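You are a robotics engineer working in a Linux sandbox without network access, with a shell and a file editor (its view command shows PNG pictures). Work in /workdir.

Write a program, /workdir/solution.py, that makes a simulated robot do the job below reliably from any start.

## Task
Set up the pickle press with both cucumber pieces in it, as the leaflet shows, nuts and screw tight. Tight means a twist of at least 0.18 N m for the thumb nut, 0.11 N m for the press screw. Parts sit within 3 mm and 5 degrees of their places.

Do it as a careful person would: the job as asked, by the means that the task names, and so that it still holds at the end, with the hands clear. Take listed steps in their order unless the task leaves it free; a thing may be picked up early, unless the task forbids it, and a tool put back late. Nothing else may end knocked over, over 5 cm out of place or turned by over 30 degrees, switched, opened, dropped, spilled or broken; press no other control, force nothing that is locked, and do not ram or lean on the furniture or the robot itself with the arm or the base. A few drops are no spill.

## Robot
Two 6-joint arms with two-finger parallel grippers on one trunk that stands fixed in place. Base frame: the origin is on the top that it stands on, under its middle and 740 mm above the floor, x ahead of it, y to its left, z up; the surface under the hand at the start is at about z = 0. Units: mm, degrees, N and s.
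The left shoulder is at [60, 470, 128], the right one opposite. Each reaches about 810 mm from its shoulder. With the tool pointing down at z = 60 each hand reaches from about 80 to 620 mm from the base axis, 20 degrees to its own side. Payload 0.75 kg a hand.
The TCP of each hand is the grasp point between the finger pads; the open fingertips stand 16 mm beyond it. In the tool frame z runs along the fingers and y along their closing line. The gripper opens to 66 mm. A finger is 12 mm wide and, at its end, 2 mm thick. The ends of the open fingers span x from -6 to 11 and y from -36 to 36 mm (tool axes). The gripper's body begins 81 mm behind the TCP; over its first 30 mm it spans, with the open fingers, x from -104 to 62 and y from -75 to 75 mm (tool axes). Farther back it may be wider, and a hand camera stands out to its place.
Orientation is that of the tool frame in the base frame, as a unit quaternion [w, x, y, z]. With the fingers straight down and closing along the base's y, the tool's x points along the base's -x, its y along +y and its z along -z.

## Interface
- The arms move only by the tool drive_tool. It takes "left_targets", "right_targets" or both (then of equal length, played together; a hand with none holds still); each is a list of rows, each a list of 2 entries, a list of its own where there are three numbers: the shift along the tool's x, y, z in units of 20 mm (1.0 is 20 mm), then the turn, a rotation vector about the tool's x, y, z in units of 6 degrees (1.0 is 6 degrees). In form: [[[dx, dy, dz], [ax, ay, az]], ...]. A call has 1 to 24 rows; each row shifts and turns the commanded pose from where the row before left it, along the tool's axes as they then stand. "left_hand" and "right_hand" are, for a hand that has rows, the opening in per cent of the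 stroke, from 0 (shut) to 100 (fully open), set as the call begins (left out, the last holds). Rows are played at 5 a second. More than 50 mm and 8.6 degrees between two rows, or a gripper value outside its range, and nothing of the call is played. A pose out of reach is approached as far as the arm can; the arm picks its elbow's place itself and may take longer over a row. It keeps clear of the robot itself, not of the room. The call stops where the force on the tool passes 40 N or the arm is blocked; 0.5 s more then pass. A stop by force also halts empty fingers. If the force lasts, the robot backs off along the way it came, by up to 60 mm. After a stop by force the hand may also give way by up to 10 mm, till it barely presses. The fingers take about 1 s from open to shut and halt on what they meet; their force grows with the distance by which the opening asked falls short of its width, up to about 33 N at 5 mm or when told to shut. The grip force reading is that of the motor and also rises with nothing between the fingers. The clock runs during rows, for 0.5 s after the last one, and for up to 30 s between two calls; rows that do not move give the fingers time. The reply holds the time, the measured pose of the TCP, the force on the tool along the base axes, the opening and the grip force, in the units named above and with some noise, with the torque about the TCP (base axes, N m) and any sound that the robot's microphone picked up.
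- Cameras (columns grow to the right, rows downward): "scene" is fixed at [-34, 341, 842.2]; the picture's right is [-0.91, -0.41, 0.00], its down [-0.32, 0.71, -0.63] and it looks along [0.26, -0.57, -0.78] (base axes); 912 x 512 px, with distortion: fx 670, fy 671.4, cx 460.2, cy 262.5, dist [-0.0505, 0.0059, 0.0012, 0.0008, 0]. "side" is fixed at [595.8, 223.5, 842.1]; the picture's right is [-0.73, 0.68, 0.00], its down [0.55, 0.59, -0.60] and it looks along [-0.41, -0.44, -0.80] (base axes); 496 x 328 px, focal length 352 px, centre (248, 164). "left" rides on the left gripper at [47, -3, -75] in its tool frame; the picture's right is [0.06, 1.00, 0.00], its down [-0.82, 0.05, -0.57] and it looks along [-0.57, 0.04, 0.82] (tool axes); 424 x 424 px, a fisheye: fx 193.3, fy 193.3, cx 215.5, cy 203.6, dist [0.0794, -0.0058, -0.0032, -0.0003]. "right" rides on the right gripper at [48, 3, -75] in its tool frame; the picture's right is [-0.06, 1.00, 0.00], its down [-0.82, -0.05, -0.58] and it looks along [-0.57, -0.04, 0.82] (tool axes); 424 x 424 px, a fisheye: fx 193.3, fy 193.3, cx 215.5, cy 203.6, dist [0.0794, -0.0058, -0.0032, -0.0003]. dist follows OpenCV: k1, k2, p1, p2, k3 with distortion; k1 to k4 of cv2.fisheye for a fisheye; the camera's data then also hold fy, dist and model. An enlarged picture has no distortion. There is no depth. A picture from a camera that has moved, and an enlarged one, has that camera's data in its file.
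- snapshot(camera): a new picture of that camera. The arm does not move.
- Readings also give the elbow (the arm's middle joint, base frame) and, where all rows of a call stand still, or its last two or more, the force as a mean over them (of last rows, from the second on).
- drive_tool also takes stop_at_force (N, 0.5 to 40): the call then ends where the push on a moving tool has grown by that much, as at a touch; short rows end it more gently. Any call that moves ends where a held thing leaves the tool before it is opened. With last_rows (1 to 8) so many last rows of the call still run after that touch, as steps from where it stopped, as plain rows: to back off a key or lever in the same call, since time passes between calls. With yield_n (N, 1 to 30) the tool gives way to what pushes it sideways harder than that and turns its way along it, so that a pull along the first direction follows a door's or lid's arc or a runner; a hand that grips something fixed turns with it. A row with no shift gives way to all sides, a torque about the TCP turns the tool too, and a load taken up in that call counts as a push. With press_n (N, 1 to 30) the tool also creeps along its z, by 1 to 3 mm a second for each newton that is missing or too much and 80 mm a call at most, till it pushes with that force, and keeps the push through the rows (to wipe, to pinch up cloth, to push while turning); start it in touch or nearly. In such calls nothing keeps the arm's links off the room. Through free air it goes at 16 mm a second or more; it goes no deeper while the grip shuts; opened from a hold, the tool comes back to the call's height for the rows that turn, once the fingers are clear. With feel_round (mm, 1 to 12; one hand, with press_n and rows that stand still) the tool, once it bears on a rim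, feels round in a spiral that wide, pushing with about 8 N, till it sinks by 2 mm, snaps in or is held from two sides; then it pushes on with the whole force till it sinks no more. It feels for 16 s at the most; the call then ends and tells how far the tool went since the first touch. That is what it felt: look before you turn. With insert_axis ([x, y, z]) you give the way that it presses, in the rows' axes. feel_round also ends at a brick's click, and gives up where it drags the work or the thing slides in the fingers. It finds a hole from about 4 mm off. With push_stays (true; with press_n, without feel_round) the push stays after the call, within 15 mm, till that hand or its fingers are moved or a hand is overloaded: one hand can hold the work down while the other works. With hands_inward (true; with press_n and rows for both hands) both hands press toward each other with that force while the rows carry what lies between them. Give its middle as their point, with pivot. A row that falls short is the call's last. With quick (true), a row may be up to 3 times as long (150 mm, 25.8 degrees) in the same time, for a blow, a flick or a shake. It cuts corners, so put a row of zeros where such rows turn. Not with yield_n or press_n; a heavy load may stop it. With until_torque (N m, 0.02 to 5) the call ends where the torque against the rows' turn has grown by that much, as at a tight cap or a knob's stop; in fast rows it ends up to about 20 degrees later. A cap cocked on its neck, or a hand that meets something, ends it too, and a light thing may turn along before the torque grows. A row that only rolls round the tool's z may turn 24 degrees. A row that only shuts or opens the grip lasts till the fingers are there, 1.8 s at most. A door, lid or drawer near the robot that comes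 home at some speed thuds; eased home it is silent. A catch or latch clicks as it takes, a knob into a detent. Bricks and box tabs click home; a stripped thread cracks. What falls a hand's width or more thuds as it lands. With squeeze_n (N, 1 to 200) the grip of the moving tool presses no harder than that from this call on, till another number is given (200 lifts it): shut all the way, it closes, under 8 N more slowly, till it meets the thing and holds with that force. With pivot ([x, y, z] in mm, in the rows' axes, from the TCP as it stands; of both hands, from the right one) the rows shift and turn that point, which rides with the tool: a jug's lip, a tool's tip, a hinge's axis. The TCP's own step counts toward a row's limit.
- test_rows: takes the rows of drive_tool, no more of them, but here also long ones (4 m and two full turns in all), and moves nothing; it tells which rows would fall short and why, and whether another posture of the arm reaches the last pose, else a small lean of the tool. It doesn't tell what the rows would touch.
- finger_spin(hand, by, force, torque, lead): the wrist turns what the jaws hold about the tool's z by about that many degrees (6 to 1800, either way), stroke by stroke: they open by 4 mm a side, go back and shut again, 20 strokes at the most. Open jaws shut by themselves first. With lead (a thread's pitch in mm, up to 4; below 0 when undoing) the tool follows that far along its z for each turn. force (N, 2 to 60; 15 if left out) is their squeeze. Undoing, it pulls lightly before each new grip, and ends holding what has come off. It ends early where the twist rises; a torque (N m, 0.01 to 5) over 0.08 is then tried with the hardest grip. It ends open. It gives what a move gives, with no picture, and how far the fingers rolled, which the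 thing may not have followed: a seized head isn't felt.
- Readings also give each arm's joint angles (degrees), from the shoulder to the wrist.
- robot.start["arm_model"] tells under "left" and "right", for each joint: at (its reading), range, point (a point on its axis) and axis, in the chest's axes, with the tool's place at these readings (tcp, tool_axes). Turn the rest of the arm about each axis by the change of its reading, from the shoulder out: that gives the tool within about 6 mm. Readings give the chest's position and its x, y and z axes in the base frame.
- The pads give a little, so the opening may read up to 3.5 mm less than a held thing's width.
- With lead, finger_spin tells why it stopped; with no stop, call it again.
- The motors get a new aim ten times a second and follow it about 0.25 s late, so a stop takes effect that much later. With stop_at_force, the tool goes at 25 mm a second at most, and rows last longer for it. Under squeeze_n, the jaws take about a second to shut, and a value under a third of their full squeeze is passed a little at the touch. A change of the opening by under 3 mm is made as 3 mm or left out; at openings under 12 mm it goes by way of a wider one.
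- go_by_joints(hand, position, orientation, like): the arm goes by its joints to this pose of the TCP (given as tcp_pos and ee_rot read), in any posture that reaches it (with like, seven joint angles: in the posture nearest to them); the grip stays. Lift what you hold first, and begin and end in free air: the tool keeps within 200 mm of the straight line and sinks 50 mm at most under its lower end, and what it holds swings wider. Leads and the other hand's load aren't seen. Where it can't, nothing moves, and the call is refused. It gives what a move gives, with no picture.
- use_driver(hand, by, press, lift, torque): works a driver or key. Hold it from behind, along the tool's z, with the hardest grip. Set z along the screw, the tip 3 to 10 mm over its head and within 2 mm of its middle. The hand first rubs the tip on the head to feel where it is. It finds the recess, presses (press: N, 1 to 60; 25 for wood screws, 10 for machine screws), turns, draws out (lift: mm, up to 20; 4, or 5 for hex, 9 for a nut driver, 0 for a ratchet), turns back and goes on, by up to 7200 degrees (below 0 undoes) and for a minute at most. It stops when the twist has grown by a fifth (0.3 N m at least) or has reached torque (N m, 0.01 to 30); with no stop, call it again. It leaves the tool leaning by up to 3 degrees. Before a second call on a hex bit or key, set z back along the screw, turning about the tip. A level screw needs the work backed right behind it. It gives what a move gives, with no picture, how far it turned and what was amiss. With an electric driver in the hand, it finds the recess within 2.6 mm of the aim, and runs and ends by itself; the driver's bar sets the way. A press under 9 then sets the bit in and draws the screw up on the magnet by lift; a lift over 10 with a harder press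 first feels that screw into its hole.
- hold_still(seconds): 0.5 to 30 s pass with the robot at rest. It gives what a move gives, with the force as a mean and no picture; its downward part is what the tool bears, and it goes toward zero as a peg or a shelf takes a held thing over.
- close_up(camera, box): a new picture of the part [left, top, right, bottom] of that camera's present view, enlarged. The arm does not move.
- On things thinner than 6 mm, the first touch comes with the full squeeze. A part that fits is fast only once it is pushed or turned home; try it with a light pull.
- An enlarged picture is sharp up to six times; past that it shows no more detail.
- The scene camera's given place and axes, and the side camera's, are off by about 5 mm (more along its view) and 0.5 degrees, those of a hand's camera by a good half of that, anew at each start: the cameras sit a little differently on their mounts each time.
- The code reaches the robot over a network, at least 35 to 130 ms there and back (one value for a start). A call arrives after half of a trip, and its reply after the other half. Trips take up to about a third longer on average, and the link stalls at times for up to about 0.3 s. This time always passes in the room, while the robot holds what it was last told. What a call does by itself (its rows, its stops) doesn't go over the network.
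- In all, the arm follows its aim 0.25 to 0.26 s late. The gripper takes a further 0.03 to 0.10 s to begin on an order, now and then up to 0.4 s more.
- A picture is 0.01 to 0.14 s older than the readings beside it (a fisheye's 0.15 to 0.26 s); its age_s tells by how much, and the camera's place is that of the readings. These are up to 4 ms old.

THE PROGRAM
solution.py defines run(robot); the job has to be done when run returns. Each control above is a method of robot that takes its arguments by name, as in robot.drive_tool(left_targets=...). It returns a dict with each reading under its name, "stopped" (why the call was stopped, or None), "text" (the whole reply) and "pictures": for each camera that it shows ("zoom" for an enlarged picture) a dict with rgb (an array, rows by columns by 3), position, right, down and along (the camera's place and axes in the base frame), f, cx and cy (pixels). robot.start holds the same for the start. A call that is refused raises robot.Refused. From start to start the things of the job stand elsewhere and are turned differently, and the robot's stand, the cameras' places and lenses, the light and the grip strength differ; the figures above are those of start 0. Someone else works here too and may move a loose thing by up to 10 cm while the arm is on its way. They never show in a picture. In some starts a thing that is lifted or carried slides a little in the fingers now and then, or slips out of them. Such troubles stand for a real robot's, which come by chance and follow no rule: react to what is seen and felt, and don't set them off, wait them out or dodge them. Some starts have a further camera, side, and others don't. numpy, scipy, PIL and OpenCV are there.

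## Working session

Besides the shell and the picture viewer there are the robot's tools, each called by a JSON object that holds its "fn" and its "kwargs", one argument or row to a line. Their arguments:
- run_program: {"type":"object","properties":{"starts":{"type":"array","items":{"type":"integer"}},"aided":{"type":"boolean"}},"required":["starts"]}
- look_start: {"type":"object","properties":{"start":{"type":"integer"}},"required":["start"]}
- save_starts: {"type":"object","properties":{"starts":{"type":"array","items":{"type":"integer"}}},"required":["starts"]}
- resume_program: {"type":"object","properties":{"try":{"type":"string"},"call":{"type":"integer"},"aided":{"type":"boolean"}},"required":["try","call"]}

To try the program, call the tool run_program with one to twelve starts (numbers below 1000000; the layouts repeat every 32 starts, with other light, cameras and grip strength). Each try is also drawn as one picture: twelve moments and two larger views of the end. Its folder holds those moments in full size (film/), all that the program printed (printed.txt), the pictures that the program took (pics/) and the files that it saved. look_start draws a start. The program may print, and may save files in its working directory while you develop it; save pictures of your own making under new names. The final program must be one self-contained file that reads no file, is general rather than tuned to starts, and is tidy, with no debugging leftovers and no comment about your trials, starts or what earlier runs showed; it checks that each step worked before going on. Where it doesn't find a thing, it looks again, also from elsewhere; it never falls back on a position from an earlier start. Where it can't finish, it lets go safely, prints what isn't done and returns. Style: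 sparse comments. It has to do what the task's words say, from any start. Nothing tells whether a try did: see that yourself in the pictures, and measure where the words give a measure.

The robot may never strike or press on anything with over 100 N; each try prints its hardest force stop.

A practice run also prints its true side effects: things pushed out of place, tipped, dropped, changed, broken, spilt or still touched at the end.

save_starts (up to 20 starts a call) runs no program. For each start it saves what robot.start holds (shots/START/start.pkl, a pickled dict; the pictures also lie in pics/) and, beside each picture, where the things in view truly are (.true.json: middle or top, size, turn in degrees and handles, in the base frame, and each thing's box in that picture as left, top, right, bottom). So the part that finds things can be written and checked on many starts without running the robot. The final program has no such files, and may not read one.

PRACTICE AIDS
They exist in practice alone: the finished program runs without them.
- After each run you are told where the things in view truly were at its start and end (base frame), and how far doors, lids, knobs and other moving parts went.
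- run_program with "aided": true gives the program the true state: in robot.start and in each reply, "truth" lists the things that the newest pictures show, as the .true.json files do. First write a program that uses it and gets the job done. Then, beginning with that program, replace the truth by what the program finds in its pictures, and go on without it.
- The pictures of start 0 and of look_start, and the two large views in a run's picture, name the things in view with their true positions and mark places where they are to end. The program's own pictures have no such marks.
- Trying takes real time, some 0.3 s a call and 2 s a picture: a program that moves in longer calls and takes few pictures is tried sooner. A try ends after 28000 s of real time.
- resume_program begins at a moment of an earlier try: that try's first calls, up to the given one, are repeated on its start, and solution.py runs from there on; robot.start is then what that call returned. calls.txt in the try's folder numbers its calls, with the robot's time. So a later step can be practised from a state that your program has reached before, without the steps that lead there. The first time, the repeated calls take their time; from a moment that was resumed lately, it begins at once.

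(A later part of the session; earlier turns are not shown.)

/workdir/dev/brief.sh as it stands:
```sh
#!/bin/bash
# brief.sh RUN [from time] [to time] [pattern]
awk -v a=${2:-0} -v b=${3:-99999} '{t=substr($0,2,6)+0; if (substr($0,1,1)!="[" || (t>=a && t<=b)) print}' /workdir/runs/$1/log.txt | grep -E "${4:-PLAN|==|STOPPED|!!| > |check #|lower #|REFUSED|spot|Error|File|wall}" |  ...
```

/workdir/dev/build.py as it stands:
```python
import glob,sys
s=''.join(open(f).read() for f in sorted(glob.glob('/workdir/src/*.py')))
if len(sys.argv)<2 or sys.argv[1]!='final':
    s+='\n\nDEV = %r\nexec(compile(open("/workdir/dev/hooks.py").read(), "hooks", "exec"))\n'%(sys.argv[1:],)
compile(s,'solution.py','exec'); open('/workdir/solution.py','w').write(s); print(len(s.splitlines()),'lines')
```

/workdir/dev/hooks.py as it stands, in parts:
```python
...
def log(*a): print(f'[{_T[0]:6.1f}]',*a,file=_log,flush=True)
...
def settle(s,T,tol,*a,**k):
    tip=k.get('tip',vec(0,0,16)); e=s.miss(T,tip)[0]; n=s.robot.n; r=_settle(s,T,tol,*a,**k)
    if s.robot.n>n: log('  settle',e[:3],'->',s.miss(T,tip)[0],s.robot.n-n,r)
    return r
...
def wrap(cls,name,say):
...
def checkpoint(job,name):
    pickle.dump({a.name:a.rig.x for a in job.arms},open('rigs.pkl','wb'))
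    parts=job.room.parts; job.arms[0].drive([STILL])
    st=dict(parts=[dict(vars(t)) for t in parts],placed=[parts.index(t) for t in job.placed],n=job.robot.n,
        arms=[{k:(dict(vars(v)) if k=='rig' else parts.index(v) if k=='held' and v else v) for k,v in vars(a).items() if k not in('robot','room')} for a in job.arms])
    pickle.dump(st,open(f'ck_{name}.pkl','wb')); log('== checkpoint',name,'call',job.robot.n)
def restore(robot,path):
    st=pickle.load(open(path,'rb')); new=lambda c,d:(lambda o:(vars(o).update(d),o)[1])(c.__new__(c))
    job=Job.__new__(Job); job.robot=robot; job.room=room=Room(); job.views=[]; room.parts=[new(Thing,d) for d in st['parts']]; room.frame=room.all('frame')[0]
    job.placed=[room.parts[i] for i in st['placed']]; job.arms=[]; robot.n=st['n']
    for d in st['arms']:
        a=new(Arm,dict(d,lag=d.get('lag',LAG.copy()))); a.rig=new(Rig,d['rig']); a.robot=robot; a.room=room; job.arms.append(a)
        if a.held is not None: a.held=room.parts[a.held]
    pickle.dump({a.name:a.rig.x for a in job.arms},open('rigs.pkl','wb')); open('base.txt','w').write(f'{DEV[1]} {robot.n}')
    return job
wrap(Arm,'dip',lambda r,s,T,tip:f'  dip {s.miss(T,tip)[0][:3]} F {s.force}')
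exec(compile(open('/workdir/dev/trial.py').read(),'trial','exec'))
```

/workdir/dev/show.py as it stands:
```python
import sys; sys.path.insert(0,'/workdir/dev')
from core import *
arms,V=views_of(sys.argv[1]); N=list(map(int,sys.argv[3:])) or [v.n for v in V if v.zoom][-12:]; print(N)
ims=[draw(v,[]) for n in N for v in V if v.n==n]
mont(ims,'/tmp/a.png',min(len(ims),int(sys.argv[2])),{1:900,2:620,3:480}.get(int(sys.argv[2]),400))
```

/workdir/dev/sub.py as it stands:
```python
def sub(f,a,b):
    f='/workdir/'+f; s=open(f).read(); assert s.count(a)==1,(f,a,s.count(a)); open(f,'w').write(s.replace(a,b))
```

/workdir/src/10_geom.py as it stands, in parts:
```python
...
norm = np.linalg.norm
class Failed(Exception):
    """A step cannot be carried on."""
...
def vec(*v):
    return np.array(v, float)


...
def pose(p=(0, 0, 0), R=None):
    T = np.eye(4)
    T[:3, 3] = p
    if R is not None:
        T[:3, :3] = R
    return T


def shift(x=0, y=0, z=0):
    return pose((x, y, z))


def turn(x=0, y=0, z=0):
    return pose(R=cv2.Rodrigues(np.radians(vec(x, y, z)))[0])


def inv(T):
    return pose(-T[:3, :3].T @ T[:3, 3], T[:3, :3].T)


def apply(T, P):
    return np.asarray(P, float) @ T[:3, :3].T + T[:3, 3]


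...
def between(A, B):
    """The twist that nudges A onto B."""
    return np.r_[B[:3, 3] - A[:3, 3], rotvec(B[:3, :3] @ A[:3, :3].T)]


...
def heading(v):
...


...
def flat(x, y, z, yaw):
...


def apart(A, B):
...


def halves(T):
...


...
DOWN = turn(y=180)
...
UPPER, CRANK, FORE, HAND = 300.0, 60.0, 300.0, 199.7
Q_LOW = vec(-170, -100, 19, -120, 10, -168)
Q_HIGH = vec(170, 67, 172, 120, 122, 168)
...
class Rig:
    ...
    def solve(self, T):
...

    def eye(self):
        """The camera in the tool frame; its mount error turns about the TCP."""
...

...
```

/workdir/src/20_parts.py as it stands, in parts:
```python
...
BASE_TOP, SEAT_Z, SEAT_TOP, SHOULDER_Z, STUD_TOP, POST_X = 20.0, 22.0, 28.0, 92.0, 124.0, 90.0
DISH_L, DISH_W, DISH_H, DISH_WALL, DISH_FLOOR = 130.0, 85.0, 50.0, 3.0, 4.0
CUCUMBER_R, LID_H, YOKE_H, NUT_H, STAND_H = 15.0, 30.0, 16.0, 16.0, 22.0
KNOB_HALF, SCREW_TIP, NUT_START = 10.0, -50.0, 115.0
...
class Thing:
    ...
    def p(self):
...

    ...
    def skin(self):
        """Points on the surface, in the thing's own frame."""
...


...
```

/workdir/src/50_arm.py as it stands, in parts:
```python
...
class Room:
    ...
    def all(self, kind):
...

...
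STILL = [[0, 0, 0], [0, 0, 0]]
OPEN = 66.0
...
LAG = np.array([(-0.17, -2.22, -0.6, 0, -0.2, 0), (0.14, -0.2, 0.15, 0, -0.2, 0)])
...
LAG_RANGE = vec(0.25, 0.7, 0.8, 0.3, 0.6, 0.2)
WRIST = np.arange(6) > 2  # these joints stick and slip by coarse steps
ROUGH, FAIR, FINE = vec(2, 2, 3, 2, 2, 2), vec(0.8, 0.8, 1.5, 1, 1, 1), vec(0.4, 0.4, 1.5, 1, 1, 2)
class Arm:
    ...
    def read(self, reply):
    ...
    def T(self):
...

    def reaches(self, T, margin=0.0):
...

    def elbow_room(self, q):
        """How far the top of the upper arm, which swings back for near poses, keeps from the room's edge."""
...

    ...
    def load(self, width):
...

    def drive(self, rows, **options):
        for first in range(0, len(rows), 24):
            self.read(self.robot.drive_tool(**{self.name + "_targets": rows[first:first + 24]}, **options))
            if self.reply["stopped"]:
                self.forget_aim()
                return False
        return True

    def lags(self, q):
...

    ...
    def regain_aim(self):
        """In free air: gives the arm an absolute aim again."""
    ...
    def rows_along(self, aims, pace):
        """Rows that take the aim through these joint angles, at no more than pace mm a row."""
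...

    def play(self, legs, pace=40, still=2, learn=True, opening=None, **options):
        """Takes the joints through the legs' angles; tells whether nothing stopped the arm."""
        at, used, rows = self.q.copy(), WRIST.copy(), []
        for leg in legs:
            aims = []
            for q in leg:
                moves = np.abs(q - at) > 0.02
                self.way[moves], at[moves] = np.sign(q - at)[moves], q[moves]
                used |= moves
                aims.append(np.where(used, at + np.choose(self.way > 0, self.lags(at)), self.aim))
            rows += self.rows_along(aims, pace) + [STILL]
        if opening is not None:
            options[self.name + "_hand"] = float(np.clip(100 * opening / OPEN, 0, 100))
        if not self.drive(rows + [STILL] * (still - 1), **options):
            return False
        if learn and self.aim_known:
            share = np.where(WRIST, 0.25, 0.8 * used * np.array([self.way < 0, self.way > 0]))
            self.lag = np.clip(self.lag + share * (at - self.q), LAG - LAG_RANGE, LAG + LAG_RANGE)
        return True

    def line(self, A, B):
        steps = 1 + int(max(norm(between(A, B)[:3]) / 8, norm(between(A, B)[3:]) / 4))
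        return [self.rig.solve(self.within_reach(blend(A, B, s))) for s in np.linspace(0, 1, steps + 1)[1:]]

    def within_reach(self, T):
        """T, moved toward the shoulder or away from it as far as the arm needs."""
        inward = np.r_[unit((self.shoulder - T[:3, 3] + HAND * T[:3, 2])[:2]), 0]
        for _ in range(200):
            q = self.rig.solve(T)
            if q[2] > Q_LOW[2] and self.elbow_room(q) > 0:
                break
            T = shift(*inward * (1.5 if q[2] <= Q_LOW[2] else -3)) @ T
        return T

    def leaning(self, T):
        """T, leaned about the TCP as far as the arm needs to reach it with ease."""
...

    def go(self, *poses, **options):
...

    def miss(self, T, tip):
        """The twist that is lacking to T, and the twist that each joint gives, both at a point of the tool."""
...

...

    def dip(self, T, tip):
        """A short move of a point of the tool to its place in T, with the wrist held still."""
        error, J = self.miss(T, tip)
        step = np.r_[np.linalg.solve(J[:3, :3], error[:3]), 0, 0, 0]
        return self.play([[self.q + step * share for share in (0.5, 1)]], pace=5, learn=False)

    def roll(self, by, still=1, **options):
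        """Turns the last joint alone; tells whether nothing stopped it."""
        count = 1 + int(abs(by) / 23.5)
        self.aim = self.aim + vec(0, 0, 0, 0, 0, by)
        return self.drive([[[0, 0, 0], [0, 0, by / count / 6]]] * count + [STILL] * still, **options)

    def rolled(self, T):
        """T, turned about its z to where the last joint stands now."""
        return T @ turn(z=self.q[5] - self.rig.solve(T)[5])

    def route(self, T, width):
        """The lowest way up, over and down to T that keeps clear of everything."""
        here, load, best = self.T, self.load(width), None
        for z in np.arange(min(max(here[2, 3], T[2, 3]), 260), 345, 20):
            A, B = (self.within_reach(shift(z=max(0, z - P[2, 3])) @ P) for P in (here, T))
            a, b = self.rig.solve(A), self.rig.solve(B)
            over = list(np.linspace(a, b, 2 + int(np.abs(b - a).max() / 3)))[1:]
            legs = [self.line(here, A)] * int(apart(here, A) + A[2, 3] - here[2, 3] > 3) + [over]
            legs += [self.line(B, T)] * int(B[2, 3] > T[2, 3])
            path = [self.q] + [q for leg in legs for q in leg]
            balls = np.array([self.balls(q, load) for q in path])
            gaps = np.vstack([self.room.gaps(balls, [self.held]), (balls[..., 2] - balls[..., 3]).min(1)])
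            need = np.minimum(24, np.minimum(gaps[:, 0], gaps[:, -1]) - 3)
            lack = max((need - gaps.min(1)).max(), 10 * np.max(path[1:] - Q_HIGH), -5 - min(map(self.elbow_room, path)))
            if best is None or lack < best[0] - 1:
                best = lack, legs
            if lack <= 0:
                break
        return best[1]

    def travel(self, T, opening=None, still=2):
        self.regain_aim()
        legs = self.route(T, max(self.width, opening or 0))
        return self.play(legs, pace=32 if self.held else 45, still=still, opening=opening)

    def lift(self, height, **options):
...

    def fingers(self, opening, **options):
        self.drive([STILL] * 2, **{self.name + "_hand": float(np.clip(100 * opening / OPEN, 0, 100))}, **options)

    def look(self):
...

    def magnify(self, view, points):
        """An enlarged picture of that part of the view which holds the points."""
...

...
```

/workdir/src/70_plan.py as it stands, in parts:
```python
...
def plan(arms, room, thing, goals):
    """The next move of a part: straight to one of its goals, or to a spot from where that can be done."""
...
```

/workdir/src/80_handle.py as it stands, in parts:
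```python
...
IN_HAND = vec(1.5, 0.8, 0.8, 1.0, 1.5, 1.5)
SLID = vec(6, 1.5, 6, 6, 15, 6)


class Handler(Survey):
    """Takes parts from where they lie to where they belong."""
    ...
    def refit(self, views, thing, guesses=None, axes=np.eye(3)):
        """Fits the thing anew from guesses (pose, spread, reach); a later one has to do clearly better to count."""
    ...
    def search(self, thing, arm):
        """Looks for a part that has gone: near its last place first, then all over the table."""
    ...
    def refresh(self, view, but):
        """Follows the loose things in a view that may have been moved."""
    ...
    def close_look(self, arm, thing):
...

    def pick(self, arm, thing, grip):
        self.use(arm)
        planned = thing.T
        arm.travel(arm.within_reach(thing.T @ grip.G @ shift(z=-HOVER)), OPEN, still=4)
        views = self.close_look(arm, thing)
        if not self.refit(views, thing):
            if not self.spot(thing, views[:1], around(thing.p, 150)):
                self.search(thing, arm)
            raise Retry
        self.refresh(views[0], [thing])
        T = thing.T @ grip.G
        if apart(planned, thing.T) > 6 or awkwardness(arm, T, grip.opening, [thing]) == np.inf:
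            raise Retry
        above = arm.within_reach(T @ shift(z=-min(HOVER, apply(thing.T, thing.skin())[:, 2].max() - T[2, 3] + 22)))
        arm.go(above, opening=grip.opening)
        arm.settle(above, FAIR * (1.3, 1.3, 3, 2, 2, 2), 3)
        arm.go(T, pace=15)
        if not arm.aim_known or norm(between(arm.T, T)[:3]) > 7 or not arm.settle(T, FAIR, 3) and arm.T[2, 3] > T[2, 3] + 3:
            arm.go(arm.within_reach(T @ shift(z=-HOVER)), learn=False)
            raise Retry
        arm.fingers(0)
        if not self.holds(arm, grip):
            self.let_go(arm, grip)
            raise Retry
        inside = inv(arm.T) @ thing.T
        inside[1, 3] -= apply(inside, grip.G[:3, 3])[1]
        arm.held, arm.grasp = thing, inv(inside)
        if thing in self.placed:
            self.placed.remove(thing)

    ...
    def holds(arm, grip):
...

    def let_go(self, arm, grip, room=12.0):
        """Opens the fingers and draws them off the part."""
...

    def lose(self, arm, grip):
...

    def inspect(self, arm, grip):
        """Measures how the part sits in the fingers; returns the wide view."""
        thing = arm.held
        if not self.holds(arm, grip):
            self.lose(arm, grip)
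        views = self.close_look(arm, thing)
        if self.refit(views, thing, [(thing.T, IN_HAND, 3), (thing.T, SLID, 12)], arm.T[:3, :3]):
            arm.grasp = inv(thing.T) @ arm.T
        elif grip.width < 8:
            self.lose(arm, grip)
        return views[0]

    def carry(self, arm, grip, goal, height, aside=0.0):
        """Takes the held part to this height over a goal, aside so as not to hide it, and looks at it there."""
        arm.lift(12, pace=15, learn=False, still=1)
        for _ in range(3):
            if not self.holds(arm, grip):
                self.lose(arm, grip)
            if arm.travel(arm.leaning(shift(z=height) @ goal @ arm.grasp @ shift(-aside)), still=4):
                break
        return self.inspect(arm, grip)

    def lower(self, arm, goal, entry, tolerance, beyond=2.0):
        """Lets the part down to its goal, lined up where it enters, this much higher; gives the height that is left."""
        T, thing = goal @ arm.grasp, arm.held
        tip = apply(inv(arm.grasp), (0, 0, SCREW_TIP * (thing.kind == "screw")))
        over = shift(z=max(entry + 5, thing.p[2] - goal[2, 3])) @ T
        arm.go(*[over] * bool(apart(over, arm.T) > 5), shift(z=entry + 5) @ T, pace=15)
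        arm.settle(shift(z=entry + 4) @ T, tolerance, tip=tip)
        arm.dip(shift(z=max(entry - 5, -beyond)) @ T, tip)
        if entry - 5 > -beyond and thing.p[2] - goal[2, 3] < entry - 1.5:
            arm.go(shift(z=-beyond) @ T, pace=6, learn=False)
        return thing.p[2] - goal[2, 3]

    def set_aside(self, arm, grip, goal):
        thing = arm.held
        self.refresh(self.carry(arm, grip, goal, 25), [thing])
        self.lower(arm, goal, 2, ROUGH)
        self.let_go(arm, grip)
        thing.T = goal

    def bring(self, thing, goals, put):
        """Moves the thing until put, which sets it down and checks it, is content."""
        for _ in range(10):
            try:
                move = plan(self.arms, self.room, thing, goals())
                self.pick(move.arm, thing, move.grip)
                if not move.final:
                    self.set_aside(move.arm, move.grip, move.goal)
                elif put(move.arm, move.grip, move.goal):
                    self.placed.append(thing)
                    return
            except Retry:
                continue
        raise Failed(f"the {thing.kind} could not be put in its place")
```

```bash
cd /workdir && cat > /tmp/t2.py <<'E'
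import numpy as np,sys
L=open(sys.argv[1]+'/friction.txt').readlines()
for i,l in list(enumerate(L))[int(sys.argv[2]):int(sys.argv[3])]:
    w=l.split(); v=np.array(w[3:],float); q0,des,aim,q,way=v[:30].reshape(5,6)
    print(i,w[0][0],w[1],w[2],f'{q[1]:.0f},{q[2]:.0f}',''.join(f'{d:6.2f}>{m:6.2f}({g:5.2f})|' for d,m,g in list(zip(des-q0,q-q0,aim-q))[:5]))
E
python3 /tmp/t2.py runs/023_start34 82 112
```

```text
82 r 1 0 17,102   0.34>  0.28( 0.33)|  1.58>  1.65(-0.09)|  2.77>  2.48( 0.18)| -0.50> -0.39(-0.02)| -4.62> -3.97(-0.36)|
83 r 1 0 19,104   0.06>  0.19( 0.20)|  2.21>  2.15(-0.01)|  2.00>  1.79( 0.34)| -0.10> -0.04(-0.01)| -4.63> -3.64(-0.87)|
84 r 1 0 19,104  -0.15> -0.01(-0.17)|  0.19>  0.04( 0.13)|  0.00>  0.40(-0.06)|  0.00> -0.00( 0.05)| -0.70> -0.38(-0.44)|
85 r 1 0 19,104  -0.14> -0.12(-0.15)|  0.00>  0.27(-0.14)|  0.00>  0.03(-0.09)|  0.00>  0.01( 0.03)| -0.91> -0.77(-0.34)|
86 r 1 0 20,103   0.00> -0.06(-0.10)|  0.00>  0.17(-0.31)| -0.58> -1.37(-0.61)|  0.00>  0.00( 0.04)|  0.65>  0.47(-0.06)|
87 r 0 1 19,102   0.00> -0.32( 0.23)| -1.15> -0.16(-2.57)| -0.82> -0.91(-0.68)| -0.00>  0.18(-0.14)|  1.97>  1.63( 0.15)|
88 r 1 1 28,71  28.21> 28.30( 0.13)|  8.67>  8.60(-0.06)|-31.53>-31.08(-0.16)|  0.09>  0.23(-0.10)| 22.43> 22.66(-0.41)|
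89 r 1 1 29,72  -0.20> -0.18(-0.17)|  0.70>  0.90(-0.27)|  1.18>  0.97( 0.15)| -0.04> -0.01(-0.03)| -2.36> -1.78(-0.83)|
90 r 1 1 29,72   0.00> -0.01(-0.16)|  0.00>  0.04(-0.32)|  0.00>  0.03( 0.12)|  0.00> -0.00( 0.00)| -0.37>  0.00(-0.77)|
91 r 1 1 29,72   0.00> -0.08(-0.08)|  0.00>  0.05(-0.37)|  0.00>  0.36(-0.24)|  0.00> -0.00(-0.00)| -0.42> -0.72(-0.18)|
92 r 1 1 29,72   0.00> -0.03(-0.05)|  0.00> -0.01(-0.36)| -0.46> -0.36(-0.86)|  0.00>  0.03(-0.04)|  0.42>  0.21(-0.20)|
93 r 0 1 30,71   0.08>  0.16( 0.06)|  1.07>  1.16(-0.33)| -0.12> -0.12(-0.84)|  0.00> -0.02( 0.01)|  0.00> -0.31(-0.05)|
94 r 0 1 30,74  -0.06> -0.01(-0.22)| -0.36> -0.59(-1.78)|  3.19>  2.98( 0.32)| -0.03> -0.03(-0.01)| -3.72> -3.58(-0.49)|
95 r 0 0 28,68  -0.05> -0.05(-0.16)| -1.90> -1.33(-2.57)| -6.52> -6.37(-1.00)| -0.01>  0.05(-0.06)|  8.41>  8.02( 0.04)|
96 r 1 0 28,65   0.00> -0.02(-0.13)| -0.34> -0.03(-2.32)| -3.27> -3.09(-1.02)| -0.00> -0.03( 0.02)|  3.61>  3.06( 0.19)|
97 r 1 0 21,93  14.65> 14.69( 0.10)| -7.59> -7.40(-0.28)| 28.00> 27.67( 0.44)| -0.54> -0.39(-0.15)|-19.97>-19.44(-0.75)|
98 r 1 0 23,95  -0.02> -0.02( 0.12)|  2.19>  2.50(-0.55)|  2.85>  2.34( 0.88)| -0.17> -0.20(-0.01)| -5.42> -4.87(-0.90)|
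99 r 1 0 25,97   0.00>  0.01( 0.11)|  1.48>  1.29(-0.30)|  1.75>  2.09( 0.44)|  0.03>  0.01(-0.01)| -3.56> -3.39(-0.65)|
100 r 1 0 25,97   0.00>  0.02( 0.09)|  0.00>  0.04(-0.34)|  0.00> -0.00( 0.44)|  0.00> -0.05( 0.02)| -0.62> -0.33(-0.83)|
101 r 1 0 25,97   0.00>  0.01( 0.08)|  0.00>  0.03(-0.37)|  0.00>  0.01( 0.43)|  0.00>  0.00(-0.02)| -0.32> -0.02(-0.90)|
102 r 1 0 25,96   0.00>  0.00( 0.08)|  0.00>  0.03(-0.40)| -0.19> -1.04(-0.13)|  0.00> -0.07( 0.05)|  0.00> -0.04(-0.64)|
103 r 0 0 21,94  -0.04> -0.36( 0.17)| -4.21> -3.90(-2.26)| -3.00> -2.38(-0.92)|  0.14>  0.16(-0.02)|  8.19>  7.37( 0.16)|
104 r 1 0 21,93   0.32>  0.31( 0.12)| -0.31> -0.06(-0.58)| -0.62> -0.48(-0.45)| -0.02>  0.02(-0.02)|  0.82>  0.57(-0.41)|
105 r 1 0 23,96   0.04>  0.02( 0.12)|  2.27>  1.82(-0.08)|  2.24>  2.48( 0.27)| -0.09> -0.03(-0.07)| -4.59> -4.58(-0.62)|
106 r 1 0 25,97   0.01>  0.04( 0.09)|  2.25>  2.08( 0.00)|  1.01>  1.32( 0.00)| -0.06> -0.05(-0.04)| -3.05> -3.38(-0.27)|
107 r 0 1 24,96   0.00> -0.02( 0.09)| -1.14> -0.59(-2.51)| -0.73> -0.81(-0.34)|  0.00>  0.02(-0.04)|  1.86>  2.04(-0.70)|
108 r 1 1 32,57 -13.07>-12.99(-0.25)|  6.94>  7.55(-0.84)|-39.31>-39.25(-0.48)|  0.11>  0.02( 0.07)| 31.42> 30.94(-0.04)|
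109 r 1 1 32,60   0.00> -0.08(-0.17)| -0.27> -0.05(-2.55)|  2.79>  3.10(-0.24)| -0.14>  0.02(-0.16)| -2.51> -2.86(-0.05)|
110 r 1 1 32,60   0.00>  0.00(-0.17)| -0.29> -0.07(-2.73)|  0.00>  0.04(-0.29)|  0.00>  0.00(-0.04)|  0.00>  0.09(-0.40)|
111 r 1 1 32,60   0.00> -0.07(-0.10)| -0.25> -0.08(-2.86)|  0.00>  0.02(-0.30)|  0.00>  0.03(-0.07)|  0.00> -0.02(-0.32)|
```

```bash
cd /workdir && cat > dev/x.py <<'E'
arm=job.arms[0]
arm.travel(shift(330,-170,170)@DOWN)
W=lambda a:[[0,0,0],[0,0,a/6]]
for j,step in ((4,-0.1),(2,0.1),(0,0.05)):
  for wig in (0,1):
    e=np.eye(6)[j]
    arm.drive(arm.rows_along([arm.aim+e*np.sign(step)*2.5],20)+[STILL]*3); q0=arm.q.copy(); out=[]
    for k in range(10):
        arm.drive(arm.rows_along([arm.aim+e*step],20)+([W(4),W(-4)] if wig else [STILL]*2)+[STILL]); out.append(arm.q-q0)
    log('joint',j,'wiggle',wig,'lag',arm.aim-arm.q); log('\n',np.array(out).T[[0,1,2,4]])
E
python3 dev/build.py x
```

```text
1554 lines
```

{"fn": "run_program", "kwargs": {
  "starts": [32],
  "aided": true
}}

```text
start 32: the program ran to its end; ended at 105 s after 71 calls; force stops 0; side effects: none; picture: runs/024_start32/film.png
truly, at the start (base frame, mm): enamel dish middle [412.0, 57.0, 25.0], turned 92.0 degrees; cucumber piece middle [198.0, -188.0, 15.0], turned -81.0 degrees; cucumber piece middle [219.0, -11.0, 21.0], turned -105.0 degrees; drop lid middle [370.0, -448.0, 15.0], turned 161.0 degrees; yoke bar middle [269.0, -195.0, 8.0], turned -83.0 degrees; thumb nut middle [164.0, -303.0, 8.0], turned -12.0 degrees; thumb nut middle [147.0, -366.0, 8.0], turned 79.0 degrees; press screw middle [388.0, -335.0, 21.0], turned -5.0 degrees; lock knob middle [355.0, 420.0, 159.0], turned -90.0 degrees; filter housing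 middle [355.0, 420.0, 87.0], turned 90.0 degrees; stained cartridge middle [355.0, 420.0, 70.0], turned 90.0 degrees; leaflet middle [614.0, 450.0, 133.0], turned -90.0 degrees; screw stand middle [300.0, -348.0, 11.0], turned -90.0 degrees; steel tray middle [335.0, 610.0, 14.0], turned -90.0 degrees; new cartridge middle [335.0, 250.0, 38.0], turned 90.0 degrees; press frame middle [395.0, -170.0, 62.0], turned -90.0 degrees
truly, at the end (base frame, mm): enamel dish middle [412.0, 57.0, 25.0], turned 92.0 degrees; cucumber piece middle [198.0, -188.0, 15.0], turned -81.0 degrees; cucumber piece middle [219.0, -11.0, 21.0], turned -105.0 degrees; drop lid middle [370.0, -448.0, 15.0], turned 161.0 degrees; yoke bar middle [269.0, -195.0, 8.0], turned -83.0 degrees; thumb nut middle [164.0, -303.0, 8.0], turned -12.0 degrees; thumb nut middle [147.0, -366.0, 8.0], turned 79.0 degrees; press screw middle [388.0, -335.0, 21.0], turned -5.0 degrees; lock knob middle [355.0, 420.0, 159.0], turned -90.0 degrees; filter housing middle [355.0, 420.0, 87.0], turned 90.0 degrees; stained cartridge middle [355.0, 420.0, 70.0], turned 90.0 degrees; screw stand middle [300.0, -348.0, 11.0], turned -90.0 degrees; new cartridge middle [335.0, 250.0, 38.0], turned 90.0 degrees; steel tray middle [335.0, 610.0, 14.0], turned -90.0 degrees; press frame middle [395.0, -170.0, 62.0], turned -90.0 degrees; leaflet middle [614.0, 450.0, 133.0], turned -90.0 degrees
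```

```bash
cd /workdir && cat runs/024_start32/log.txt
```

```text
[  19.5] joint 4 wiggle 0 lag [-0.05 -0.57 -0.04 -0.04 -0.44 -0.14]
[  19.5] 
 [[ 0.    0.03  0.01  0.01  0.02  0.01  0.03  0.04  0.04  0.02]
 [ 0.    0.06  0.08  0.09  0.09  0.1   0.13  0.14  0.15  0.18]
 [ 0.07  0.36  0.41  0.45  0.5   0.5   0.51  0.51  0.49  0.51]
 [-0.05 -0.84 -0.83 -0.8  -0.84 -0.85 -1.09 -1.1  -1.32 -1.3 ]]
[  35.4] joint 4 wiggle 1 lag [-0.06 -0.67 -0.22  0.1  -0.19 -0.47]
[  35.4] 
 [[-0.04 -0.05 -0.03 -0.04 -0.03 -0.02 -0.03 -0.    0.01 -0.01]
 [ 0.04  0.06  0.06  0.08  0.06  0.1   0.1   0.1   0.11  0.11]
 [ 0.02  0.04  0.06  0.06  0.05 -0.   -0.01  0.1   0.13  0.15]
 [-0.75 -0.82 -0.95 -0.96 -0.91 -0.86 -0.9  -1.53 -1.54 -1.56]]
[  51.2] joint 2 wiggle 0 lag [-0.12 -0.81 -0.05  0.02 -0.07 -0.01]
[  51.2] 
 [[-0.01 -0.03 -0.02  0.    0.   -0.02  0.    0.02  0.    0.  ]
 [ 0.    0.01  0.04  0.04  0.03  0.05  0.06  0.09  0.09  0.1 ]
 [ 0.05  0.19  0.15  0.22  0.24  0.41  0.46  0.66  0.72  1.01]
 [-0.    0.04  0.09  0.04  0.05 -0.01 -0.02 -0.02 -0.03 -0.08]]
[  67.2] joint 2 wiggle 1 lag [-0.09 -0.88  0.08  0.06 -0.18 -0.22]
[  67.2] 
 [[ 0.02  0.04  0.02  0.03 -0.01 -0.02 -0.   -0.01 -0.02 -0.04]
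 [-0.03 -0.01 -0.01  0.    0.04  0.03  0.06  0.06  0.08  0.09]
 [ 0.03  0.05  0.11  0.22  0.24  0.29  0.38  0.43  0.57  0.97]
 [ 0.11  0.23  0.18  0.2   0.24  0.24  0.31  0.29  0.3   0.15]]
[  83.0] joint 0 wiggle 0 lag [ 0.09 -0.84 -0.24 -0.09 -0.08  0.2 ]
[  83.0] 
 [[ 0.01  0.14  0.18  0.19  0.37  0.38  0.41  0.51  0.51  0.51]
 [ 0.01  0.03  0.02  0.02 -0.01 -0.02 -0.03 -0.01 -0.   -0.  ]
 [ 0.02  0.06  0.09  0.11  0.13  0.16  0.21  0.21  0.2   0.18]
 [ 0.02  0.01  0.01  0.01  0.01  0.01 -0.02 -0.05 -0.05 -0.05]]
[  98.8] joint 0 wiggle 1 lag [-0.07 -0.79 -0.33  0.06 -0.15 -0.39]
[  98.8] 
 [[-0.01  0.05  0.11  0.21  0.28  0.36  0.46  0.45  0.44  0.6 ]
 [ 0.   -0.02 -0.    0.01 -0.   -0.02 -0.05 -0.04 -0.05 -0.05]
 [ 0.02  0.04  0.05  0.03  0.06  0.11  0.13  0.14  0.13  0.14]
 [-0.01 -0.04 -0.01  0.02  0.02 -0.03  0.04  0.06  0.02 -0.  ]]
[ 104.6] wall 103
```

```bash
cd /workdir
cat > /tmp/e.py <<'E'
import sys,re; sys.path.insert(0,'/workdir/dev')
from sub import sub
A='src/50_arm.py'
sub('src/10_geom.py','Q_LOW = vec(-170, -100, 19, -120, 10, -168)','Q_LOW = vec(-170, -100, 25, -120, 10, -168)')
sub(A,'''    def drive(self, rows, **options):
        for first in range(0, len(rows), 24):
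            self.read(self.robot.drive_tool(**{self.name + "_targets": rows[first:first + 24]}, **options))
            if self.reply["stopped"]:
''','''    def drive(self, rows, opening=None, **options):
        """Tells whether all the rows were played."""
        if opening is not None:
            options[self.name + "_hand"] = float(np.clip(100 * opening / OPEN, 0, 100))
        for first in range(0, len(rows), 24):
            self.read(self.robot.drive_tool(**{self.name + "_targets": rows[first:first + 24]}, **options))
            if self.reply["stopped"] or "out of reach" in self.reply["text"] or np.abs(self.aim - self.q).max() > 12 and len(rows) - first <= 24:
''')
sub(A,'''            if self.reply["stopped"] or "out of reach" in self.reply["text"] or np.abs(self.aim - self.q).max() > 12 and len(rows) - first <= 24:
''','''            if self.reply["stopped"] or "out of reach" in self.reply["text"]:
''')
s=open('/workdir/'+A).read()
a=s.index('    def play(self'); b=s.index('    def line(self')
s=s[:a]+'''    def leading_rows(self, legs, pace):
        """Rows that take the joints through the legs' angles; also which joints they use, and where these end."""
        at, used, rows = self.q.copy(), WRIST.copy(), []
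        for leg in legs:
            aims = []
            for q in leg:
                moves = np.abs(q - at) > 0.02
                self.way[moves], at[moves] = np.sign(q - at)[moves], q[moves]
                used |= moves
                aims.append(np.where(used, at + np.choose(self.way > 0, self.lags(at)), self.aim))
            rows += self.rows_along(aims, pace) + [STILL]
        return rows, used, at

    def resting_rows(self, T):
        """Rows that aim at the middle of the friction, so that the arm stays at T without creeping."""
        q = self.rig.solve(T)
        self.way = np.zeros(6)
        return self.rows_along([q + self.lags(q).mean(0)], 20)

    def rolling_rows(self, by):
        count = 1 + int(abs(by) / 23.5)
        self.aim = self.aim + vec(0, 0, 0, 0, 0, by)
        return [[[0, 0, 0], [0, 0, by / count / 6]]] * count

    def play(self, legs, pace=40, still=2, learn=True, **options):
        rows, used, at = self.leading_rows(legs, pace)
        if not self.drive(rows + [STILL] * (still - 1), **options):
            return False
        if learn and self.aim_known:
            share = np.where(WRIST, 0.25, 0.8 * used * np.array([self.way < 0, self.way > 0]))
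            self.lag = np.clip(self.lag + share * (at - self.q), LAG - LAG_RANGE, LAG + LAG_RANGE)
        return True

'''+s[b:]
a=s.index('    def dip(self'); b=s.index('    def rolled(self')
s=s[:a]+'''    def dip(self, T, tip):
        """The leg of a short move of a point of the tool to its place in T, with the wrist held still."""
        error, J = self.miss(T, tip)
        step = np.r_[np.linalg.solve(J[:3, :3], error[:3]), 0, 0, 0]
        return [self.q + step * share for share in (0.5, 1)]

    def sink(self, T, tip=vec(0, 0, 16), near=2.5):
        """Goes down to T, pushing harder while it stays short; tells whether it got there."""
        for more in (0, 3, 7):
            if -self.miss(T, tip)[0][2] < near or not self.play([self.dip(shift(z=-more) @ T, tip)], pace=5, learn=False):
                break
        return -self.miss(T, tip)[0][2] < near

'''+s[b:]
open('/workdir/'+A,'w').write(s)
sub(A,'''    def within_reach(self, T):''','''    def within_reach(self, T, bend=Q_LOW[2]):''')
sub(A,'''            if q[2] > Q_LOW[2] and self.elbow_room(q) > 0:
                break
            T = shift(*inward * (1.5 if q[2] <= Q_LOW[2] else -3)) @ T''','''            if q[2] > bend and self.elbow_room(q) > 0:
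                break
            T = shift(*inward * (1.5 if q[2] <= bend else -3)) @ T''')
sub(A,'''(self.within_reach(shift(z=max(0, z - P[2, 3])) @ P) for P in (here, T))''','''(self.within_reach(shift(z=max(0, z - P[2, 3])) @ P, Q_LOW[2] + 10) for P in (here, T))''')
sub(A,'''            legs += [self.line(B, T)] * int(B[2, 3] > T[2, 3])''','''            legs += [self.line(B, T)] * int(norm(between(B, T)) > 0.01)''')
sub(A,'''        self.regain_aim()
        legs = self.route(T, max(self.width, opening or 0))
        return self.play(legs, pace=32 if self.held else 45, still=still, opening=opening)
''','''        """Goes to T through free air, more slowly after a stop; it ends early where it loses its load."""
        width = self.width
        for pace in (32 if self.held else 45, 20, 12):
            self.regain_aim()
            if self.play(self.route(T, max(self.width, opening or 0)), pace, still, opening=opening):
                return
            if self.held and self.width < width / 2:
                return
            self.lift(30, pace=15, learn=False)
        raise Failed(f"the {self.name} arm is held up on its way")
''')
sub(A,'''        self.drive([STILL] * 2, **{self.name + "_hand": float(np.clip(100 * opening / OPEN, 0, 100))}, **options)''','''        self.drive([STILL] * 2, opening, **options)''')

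H='src/80_handle.py'
sub(H,'''        arm.settle(above, FAIR * (1.3, 1.3, 3, 2, 2, 2), 3)
        arm.go(T, pace=15)
        if not arm.aim_known or norm(between(arm.T, T)[:3]) > 7 or not arm.settle(T, FAIR, 3) and arm.T[2, 3] > T[2, 3] + 3:
''','''        arm.settle(above, vec(1.5, 1.5, 6, 2, 2, 2), 3)
        free = arm.go(T, pace=15) and norm(between(arm.T, T)[:3]) < 9
        if not (free and (arm.settle(T, vec(1.4, 1.4, 2, 2, 2, 2), 2) or arm.sink(T))):
''')
sub(H,'''        arm.fingers(0)
        if not self.holds''','''        arm.fingers(0, squeeze_n=200)
        if not self.holds''')
s=open('/workdir/'+H).read()
a=s.index('    def inspect(self'); b=s.index('    def bring(self')
s=s[:a]+'''    def inspect(self, arm, grip):
        """Measures how the part sits in the fingers; returns the wide view."""
        thing = arm.held
        if not self.holds(arm, grip):
            self.lose(arm, grip)
        views = self.close_look(arm, thing)
        if self.refit(views, thing, [(thing.T, IN_HAND, 3), (thing.T, SLID, 12)], arm.T[:3, :3]):
            arm.grasp = inv(thing.T) @ arm.T
        elif grip.width < 8:
            self.lose(arm, grip)
        return views[0]

    def carry(self, arm, grip, goal, height, aside=0.0):
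        """Takes the held part to this height over a goal, aside so as not to hide it, and looks at it there."""
        arm.lift(12, pace=15, learn=False, still=1)
        if self.holds(arm, grip):
            arm.travel(arm.leaning(shift(z=height) @ goal @ arm.grasp @ shift(-aside)), still=4)
        return self.inspect(arm, grip)

    def lower(self, arm, goal, entry, tolerance):
        """Lets the part down to its goal, lined up where it enters, this much higher; gives the height that is left."""
        T, thing = goal @ arm.grasp, arm.held
        tip = apply(inv(arm.grasp), (0, 0, SCREW_TIP * (thing.kind == "screw")))
        over = shift(z=max(entry + 5, thing.p[2] - goal[2, 3])) @ T
        arm.go(*[over] * bool(apart(over, arm.T) > 5), shift(z=entry + 5) @ T, pace=15)
        arm.settle(shift(z=entry + 4) @ T, tolerance, tip=tip)
        if arm.sink(shift(z=max(entry - 6, -1.5)) @ T, tip, 3) and entry > 8:
            if entry > 12:
                arm.go(shift(z=-1) @ T, pace=6, learn=False)
            arm.sink(shift(z=-1) @ T, tip, 3)
        return thing.p[2] - goal[2, 3]

    def follow_frame(self, views):
        """Refits the frame as this hand sees it from here; what is built on it goes along. Gives the change."""
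        frame = self.room.frame
        before = frame.T
        self.refit(views, frame, [(frame.T, FOLLOW, 6)])
        change = frame.T @ inv(before)
        for thing in self.placed:
            thing.T = change @ thing.T
        return change

    def build_in(self, arm, grip, goal, height, entry, tolerance, near=3.0, aside=0.0):
        """Takes the held part down to its goal on the frame, lifting it to look anew where it catches; gives the goal."""
        thing = arm.held
        for offset in TRIALS:
            views = [self.carry(arm, grip, goal, height, aside)]
            if aside:
                views.append(arm.magnify(views[0], apply(goal, thing.skin())))
            goal = self.follow_frame(views) @ goal
            left = self.lower(arm, shift(*offset) @ goal, entry, tolerance)
            if not self.holds(arm, grip):
                self.lose(arm, grip)
            if left < near:
                return goal
        raise Failed(f"the {thing.kind} does not go into its place")

    def set_aside(self, arm, grip, goal):
        thing = arm.held
        self.refresh(self.carry(arm, grip, goal, 25), [thing])
        self.lower(arm, goal, 2, ROUGH)
        self.let_go(arm, grip)
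        thing.T = goal

'''+s[b:]
s=s.replace('''SLID = vec(6, 1.5, 6, 6, 15, 6)
''','''SLID = vec(6, 1.5, 6, 6, 15, 6)
FOLLOW = vec(6, 6, 1.5, 0.3, 0.3, 3)
TRIALS = ((0, 0), (0, 0), (1, 1), (-1, -1), (1, -1), (-1, 1))
''')
open('/workdir/'+H,'w').write(s)
sub('dev/hooks.py',"wrap(Arm,'dip',lambda r,s,T,tip:f'  dip {s.miss(T,tip)[0][:3]} F {s.force}')","""wrap(Arm,'sink',lambda r,s,T,tip=vec(0,0,16),*a:f'  sink {r} {s.miss(T,tip)[0][:3]} F {s.force}')
wrap(Turner,'tighten',lambda r,arm,t:f'  TIGHTEN #{arm.robot.n} {r} q5 {arm.q[5]:.0f} M {arm.twist} lag {arm.aim[5]-arm.q[5]:.2f} w {arm.width} z {t.p[2]:.1f}')
wrap(Turner,'stroke',lambda r,arm,t:f'  stroke {r} {arm.T[:3,3]} q5 {arm.q[5]:.0f} M {arm.twist} w {arm.width} F {arm.force}')""")
sub('dev/hooks.py',"    st=pickle.load(open(path,'rb'));","    st=pickle.load(open(path,'rb')); _T[0]=robot.start['time'];")
E
python3 /tmp/e.py
cat > src/85_thread.py <<'E'


# ---------------------------------------------------------------- turning threads

SWEEP, ROLL_STIFFNESS = 162.0, 0.19
PAD = vec(0, 0, 11)

# Height of the pads' middle on the part, the fingers' opening, the part's width, its pitch, and the twist to give it.
Thread = namedtuple("Thread", "level opening width pitch twist")
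THREADS = {"nut": Thread(11.5, 44, 28, 1.25, 0.33), "screw": Thread(-2, 56, 40, 1.5, 0.22)}


class Turner(Handler):
    """Runs a nut or screw down its thread, stroke by stroke."""

    @staticmethod
    def axle(arm, thing):
        """The hand's pose on the part, as upright as the arm can reach."""
        middle = thing.p + (0, 0, THREADS[thing.kind].level)
        for lean in range(0, 10, 2):
            T = flat(*middle, heading(middle - arm.shoulder)) @ turn(y=-lean) @ DOWN @ pose(-PAD)
            if arm.reaches(shift(z=4) @ T, 2):
                break
        return arm.rolled(T)

    def regrip(self, arm, thing, roll, squeeze):
        """Opens, rolls the hand back, looks where the part is and takes it again."""
        thread, arm.held = THREADS[thing.kind], None
        if not arm.aim_known:
            arm.fingers(thread.opening)
            arm.regain_aim()
        rows = [STILL] + arm.resting_rows(shift(z=1) @ self.axle(arm, thing))
        arm.drive(rows + arm.rolling_rows(roll - arm.aim[5]) + [STILL], thread.opening)
        self.refit([arm.look()], thing, [(flat(*thing.p, 0), vec(3, 3, 1.5, 0.3, 0.3, 0.1), 5)])
        arm.settle(self.axle(arm, thing), vec(2, 2, 2.5, 2, 2, 9), 2, PAD)
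        arm.drive([STILL] + arm.leading_rows([arm.dip(shift(z=-thread.pitch) @ arm.T, PAD)], 20)[0], 0, squeeze_n=squeeze)
        return self.holds(arm, thread)

    @staticmethod
    def stroke(arm, thing):
        """One sweep of the wrist; tells whether it went all the way."""
        begin = arm.q[5]
        free = arm.drive(arm.rolling_rows(SWEEP - arm.aim[5]), until_torque=0.12)
        thing.T = shift(z=THREADS[thing.kind].pitch * (begin - arm.q[5]) / 360) @ thing.T
        return free

    @staticmethod
    def tighten(arm, thing):
        """Turns on by small steps until the wrist feels the twist; tells whether it did."""
        wanted, felt = THREADS[thing.kind].twist, 0.0
        slack = arm.aim[5] - arm.q[5]
        while arm.aim[5] < 90 and arm.drive(arm.rolling_rows(1.5 + 4 * max(0, 1 - felt / wanted) ** 2)):
            felt = max(0, arm.twist + ROLL_STIFFNESS * (arm.aim[5] - arm.q[5] - slack)) / 2
            if felt > wanted:
                return True
        return False

    def screw_down(self, arm, thing, strokes):
        """Begins with the part in the fingers, on its thread."""
        arm.held = None
        for _ in range(strokes):
            if not self.stroke(arm, thing) and self.regrip(arm, thing, 0, 200) and self.tighten(arm, thing):
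                return True
            if not any(self.regrip(arm, thing, -SWEEP, 12) for _ in range(2)):
                break
        return False
E
cat > src/90_steps.py <<'E'


# ---------------------------------------------------------------- the leaflet's steps

SEATED, ASKEW = vec(3, 3, 0.5, 0.3, 0.3, 3), vec(6, 6, 6, 5, 5, 6)


class Job(Turner):
    def one(self, kind):
        return self.room.all(kind)[0]

    def check(self, arm, thing, goal, sigma=SEATED):
        """Looks at a part that has been set down, and tells how far off its goal it lies."""
        arm.go(arm.within_reach(shift(z=20) @ arm.T), opening=OPEN, still=4)
        views = self.close_look(arm, thing)
        goal = self.follow_frame(views[:1]) @ goal
        if not self.refit(views, thing, [(goal, sigma, 8), (thing.T, ASKEW, 12)]):
            self.search(thing, arm)
        return between(goal, thing.T)

    def seat_dish(self):
        dish = self.one("dish")

        def put(arm, grip, goal):
            goal = self.build_in(arm, grip, goal, 25, SEAT_TOP - SEAT_Z, FAIR * (0.9, 0.9, 1, 1, 1, 0.6), 8)
            self.let_go(arm, grip, 18)
            off = self.check(arm, dish, goal)
            return norm(off[:2]) < 2.8 and off[2] < 3 and norm(off[3:]) < 2.5

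        self.bring(dish, lambda: halves(self.room.frame.T @ shift(z=SEAT_Z)), put)

    def load_cucumbers(self):
        dish = self.one("dish")
        for cucumber in self.room.all("cucumber"):
            def goals():
                first = [apply(inv(dish.T), t.p)[1] for t in self.placed if t.kind == "cucumber"]
                sides = [-np.copysign(1, first[0])] if first else [-1, 1]
                return [dish.T @ shift(0, 17 * s, DISH_FLOOR + CUCUMBER_R + 4) @ turn(x=s * roll) @ turn(z=flip) @ turn(y=90)
                        for s in sides for roll in (10, 24, 38) for flip in (0, 180)]

            def put(arm, grip, goal):
                goal = self.build_in(arm, grip, goal, 62, 46, FAIR * 1.6, 14)
                self.let_go(arm, grip, 5)
                self.check(arm, cucumber, goal, vec(8, 8, 3, 4, 4, 8))
                x, y, z = apply(inv(dish.T), cucumber.p)
                return abs(x) < 20 and abs(y) < 30 and z < DISH_FLOOR + CUCUMBER_R + 5

            self.bring(cucumber, goals, put)

    def lay_lid(self):
        dish, lid = self.one("dish"), self.one("lid")

        def put(arm, grip, goal):
            goal = self.build_in(arm, grip, goal, 35, 17, FAIR, 6)
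            self.let_go(arm, grip)
            off = self.check(arm, lid, goal)
            return norm(off[:2]) < 3 and off[2] < 4 and norm(off[3:]) < 5

        self.bring(lid, lambda: halves(dish.T @ shift(z=DISH_FLOOR + 2 * CUCUMBER_R)), put)

    def fit_yoke(self):
        yoke = self.one("yoke")

        def put(arm, grip, goal):
            goal = self.build_in(arm, grip, goal, 55, STUD_TOP - SHOULDER_Z, FINE * (1.2, 1.2, 1, 0.7, 0.7, 0.17), 12)
            self.let_go(arm, grip)
            off = self.check(arm, yoke, goal)
            return norm(off[:2]) < 3 and off[2] < 3 and norm(off[3:]) < 3

        self.bring(yoke, lambda: halves(self.room.frame.T @ shift(z=SHOULDER_Z)), put)

    def tighten_nuts(self):
        frame = self.room.frame
        for nut in self.room.all("nut"):
            def goals():
                first = [apply(inv(frame.T), t.p)[0] for t in self.placed if t.kind == "nut"]
                sides = [-np.copysign(1, first[0])] if first else [-1, 1]
                return [frame.T @ flat(POST_X * s, 0, NUT_START, yaw) for s in sides for yaw in range(0, 360, 45)]

            def put(arm, grip, goal):
                nut.T = self.build_in(arm, grip, goal, 30, STUD_TOP - NUT_START, FINE * 1.2, 4.5, 20)
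                tight = self.screw_down(arm, nut, 12)
                self.let_go(arm, grip, 18)
                return tight

            self.bring(nut, goals, put)

    def stand_screw(self):
        screw = self.one("screw")

        def put(arm, grip, goal):
            return True

        self.bring(screw, lambda: [self.room.frame.T @ flat(0, 0, SHOULDER_Z + YOKE_H - SCREW_TIP - 10, yaw) for yaw in range(0, 360, 15)], put)
E
cat > dev/x.py <<'E'
room=job.room; screw=job.one('screw')
def tru(): log('     TRUE',[(x['centre'],x['yaw'],x['tilt'],x['foot_top_z']) for x in _TR if x['name'] in('press frame','press screw')])
goals=[room.frame.T @ flat(0,0,SHOULDER_Z+YOKE_H-SCREW_TIP-10,yaw) for yaw in range(0,360,15)]
m=plan(job.arms,room,screw,goals); arm,grip,goal=m.arm,m.grip,m.goal
job.pick(arm,screw,grip)
wide=job.carry(arm,grip,goal,22); log(arm.q); tru()
z=arm.magnify(wide,apply(goal,[(x,y,SCREW_TIP+10+h) for x in(-14,14) for y in (-14,14) for h in(0,14)]))
checkpoint(job,'stand_screw')
goal=job.follow_frame([wide,z])@goal
job.lower(arm,goal,10,FINE); v=arm.look(); arm.magnify(v,apply(screw.T,screw.skin())); tru()
arm.held=None; arm.fingers(60); arm.look(); tru(); arm.go(arm.T@shift(z=-40),pace=15); v=arm.look(); arm.magnify(v,apply(screw.T,screw.skin())); tru()
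E
python3 dev/build.py x 023_start37 tighten_nuts
```

```text
1580 lines
```

{"fn": "resume_program", "kwargs": {
  "try": "023_start37",
  "call": 394,
  "aided": true
}}

```text
start 37: the program ran to its end; ended at 694 s after 32 calls; force stops 0; side effects: none; picture: runs/025_start37/film.png
truly, at the start (base frame, mm): enamel dish middle [410.0, 156.0, 25.0], turned 107.0 degrees; cucumber piece middle [94.0, 45.0, 15.0], turned 126.0 degrees; cucumber piece middle [284.0, 94.0, 21.0], turned -75.0 degrees; drop lid middle [410.0, -412.0, 15.0], turned -34.0 degrees; yoke bar middle [243.0, -107.0, 8.0], turned -102.0 degrees; thumb nut middle [168.0, -105.0, 8.0], turned 65.0 degrees; thumb nut middle [80.0, -204.0, 8.0], turned -10.0 degrees; press screw middle [192.0, -330.0, 21.0], turned 123.0 degrees; press frame middle [395.0, -120.0, 62.0], turned -90.0 degrees; bamboo board middle [254.0, 86.0, 5.0], turned -75.0 degrees; screw stand middle [300.0, -298.0, 11.0], turned -90.0 degrees; new cartridge middle [335.0, 300.0, 38.0], turned 90.0 degrees; leaflet middle [609.0, -51.0, 133.0], turned -92.0 degrees; lock knob middle [355.0, 470.0, 159.0], turned -90.0 degrees; sealing collar middle [355.0, 470.0, 116.0], turned -90.0 degrees; filter housing middle [355.0, 470.0, 87.0], turned 90.0 degrees
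truly, at the end (base frame, mm): enamel dish middle [393.0, -116.0, 47.0], turned 88.0 degrees; cucumber piece middle [414.0, -116.0, 41.0], turned 87.0 degrees; cucumber piece middle [369.0, -125.0, 41.0], turned -91.0 degrees; drop lid middle [394.0, -116.0, 71.0], turned 87.0 degrees; yoke bar middle [392.0, -116.0, 100.0], turned -92.0 degrees; thumb nut middle [390.0, -205.0, 116.0], turned 0.0 degrees; thumb nut middle [396.0, -26.0, 116.0], turned -74.0 degrees; press screw middle [191.0, -161.0, 30.0], turned 41.0 degrees; lock knob middle [355.0, 470.0, 159.0], turned -90.0 degrees; sealing collar middle [355.0, 470.0, 116.0], turned -90.0 degrees; filter housing middle [355.0, 470.0, 87.0], turned 90.0 degrees; stained cartridge middle [355.0, 470.0, 70.0], turned 90.0 degrees; new cartridge middle [335.0, 300.0, 38.0], turned 90.0 degrees; screw stand middle [300.0, -298.0, 11.0], turned -90.0 degrees; leaflet middle [614.0, 500.0, 133.0], turned -90.0 degrees; steel tray middle [335.0, 660.0, 14.0], turned -90.0 degrees
```

```bash
cd /workdir; dev/brief.sh 025_start37 0 9999 . ; python3 dev/show.py 025_start37 3
```

```text
[650.4] PLAN screw [204.6 -347.97 20.8 ] right final=True cost 1.7 lean 29 G [5.66 0. 6.4 ] goal [400.18 -121.79 148.19]
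[658.4] refit #398 True screw [206.26 -348.45 20.17] h-56.8 t93.3 s0.81/97 TRUE [192.0, -330.0, 21.0] 123.0
[662.8] picked #401 w 40.6 off [1.22 0.01 -0.74 -0.05 -0.21 0.14]
[671.9] refit #406 True screw [407.12 -120.3 170.95] h-174.9 t8.1 s0.66/69 TRUE [411.0, -122.0, 150.0] -171.0
[671.9] inspect #406 w 40.0 off [-3.49 1.15 6.93 -0.41 -8.77 0.55] screw [407.12 -120.3 170.95] h-174.9 t8.1 s0.66/69 TRUE [411.0, -122.0, 150.0] -171.0
[671.9] [65.23 10.3 107.16 -71.7 56.43 105.04]
[671.9] TRUE [([411.0, -122.0, 150.0], -171.0, 15, [115.0, 185.0]), ([393.0, -115.0, 62.0], -92.0, 0, [0.0, 124.0])]
[673.0] == checkpoint stand_screw call 408
[673.0] refit #408 False frame [399.91 -122.51 0.19] h90.7 t0.3 s0.41/21 TRUE [393.0, -115.0, 62.0] -92.0
[682.4] settle [-0.4 3.06 -1.82] -> [1.12 -0.38 2.01 0.59 0.1 -0.44] 6 False
[686.5] sink False [-2.68 -2.95 -6.5 ] F [-0.8 -0.4 12.9]
[686.5] lower #418 [1.39 4.96 10.44 -2.32 -1.43 1.66] F [-0.8 -0.4 12.9]
[686.5] TRUE [([404.0, -119.0, 138.0], -169.0, 9, [104.0, 172.0]), ([393.0, -115.0, 62.0], -92.0, 0, [0.0, 124.0])]
[688.7] > drive_tool 421 | heard: thud
[688.7] TRUE [([191.0, -161.0, 30.0], 41.0, 180, [0.0, 60.0]), ([393.0, -115.0, 62.0], -92.0, 0, [0.0, 124.0])]
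[690.7] TRUE [([191.0, -161.0, 30.0], 41.0, 180, [0.0, 60.0]), ([393.0, -115.0, 62.0], -92.0, 0, [0.0, 124.0])]
[694.3] wall 57
[398, 406, 407, 420, 425]
```

```bash
cd /workdir && python3 dev/show.py 025_start37 3 398 405 406 407 419 420
```

```text
[398, 405, 406, 407, 419, 420]
```

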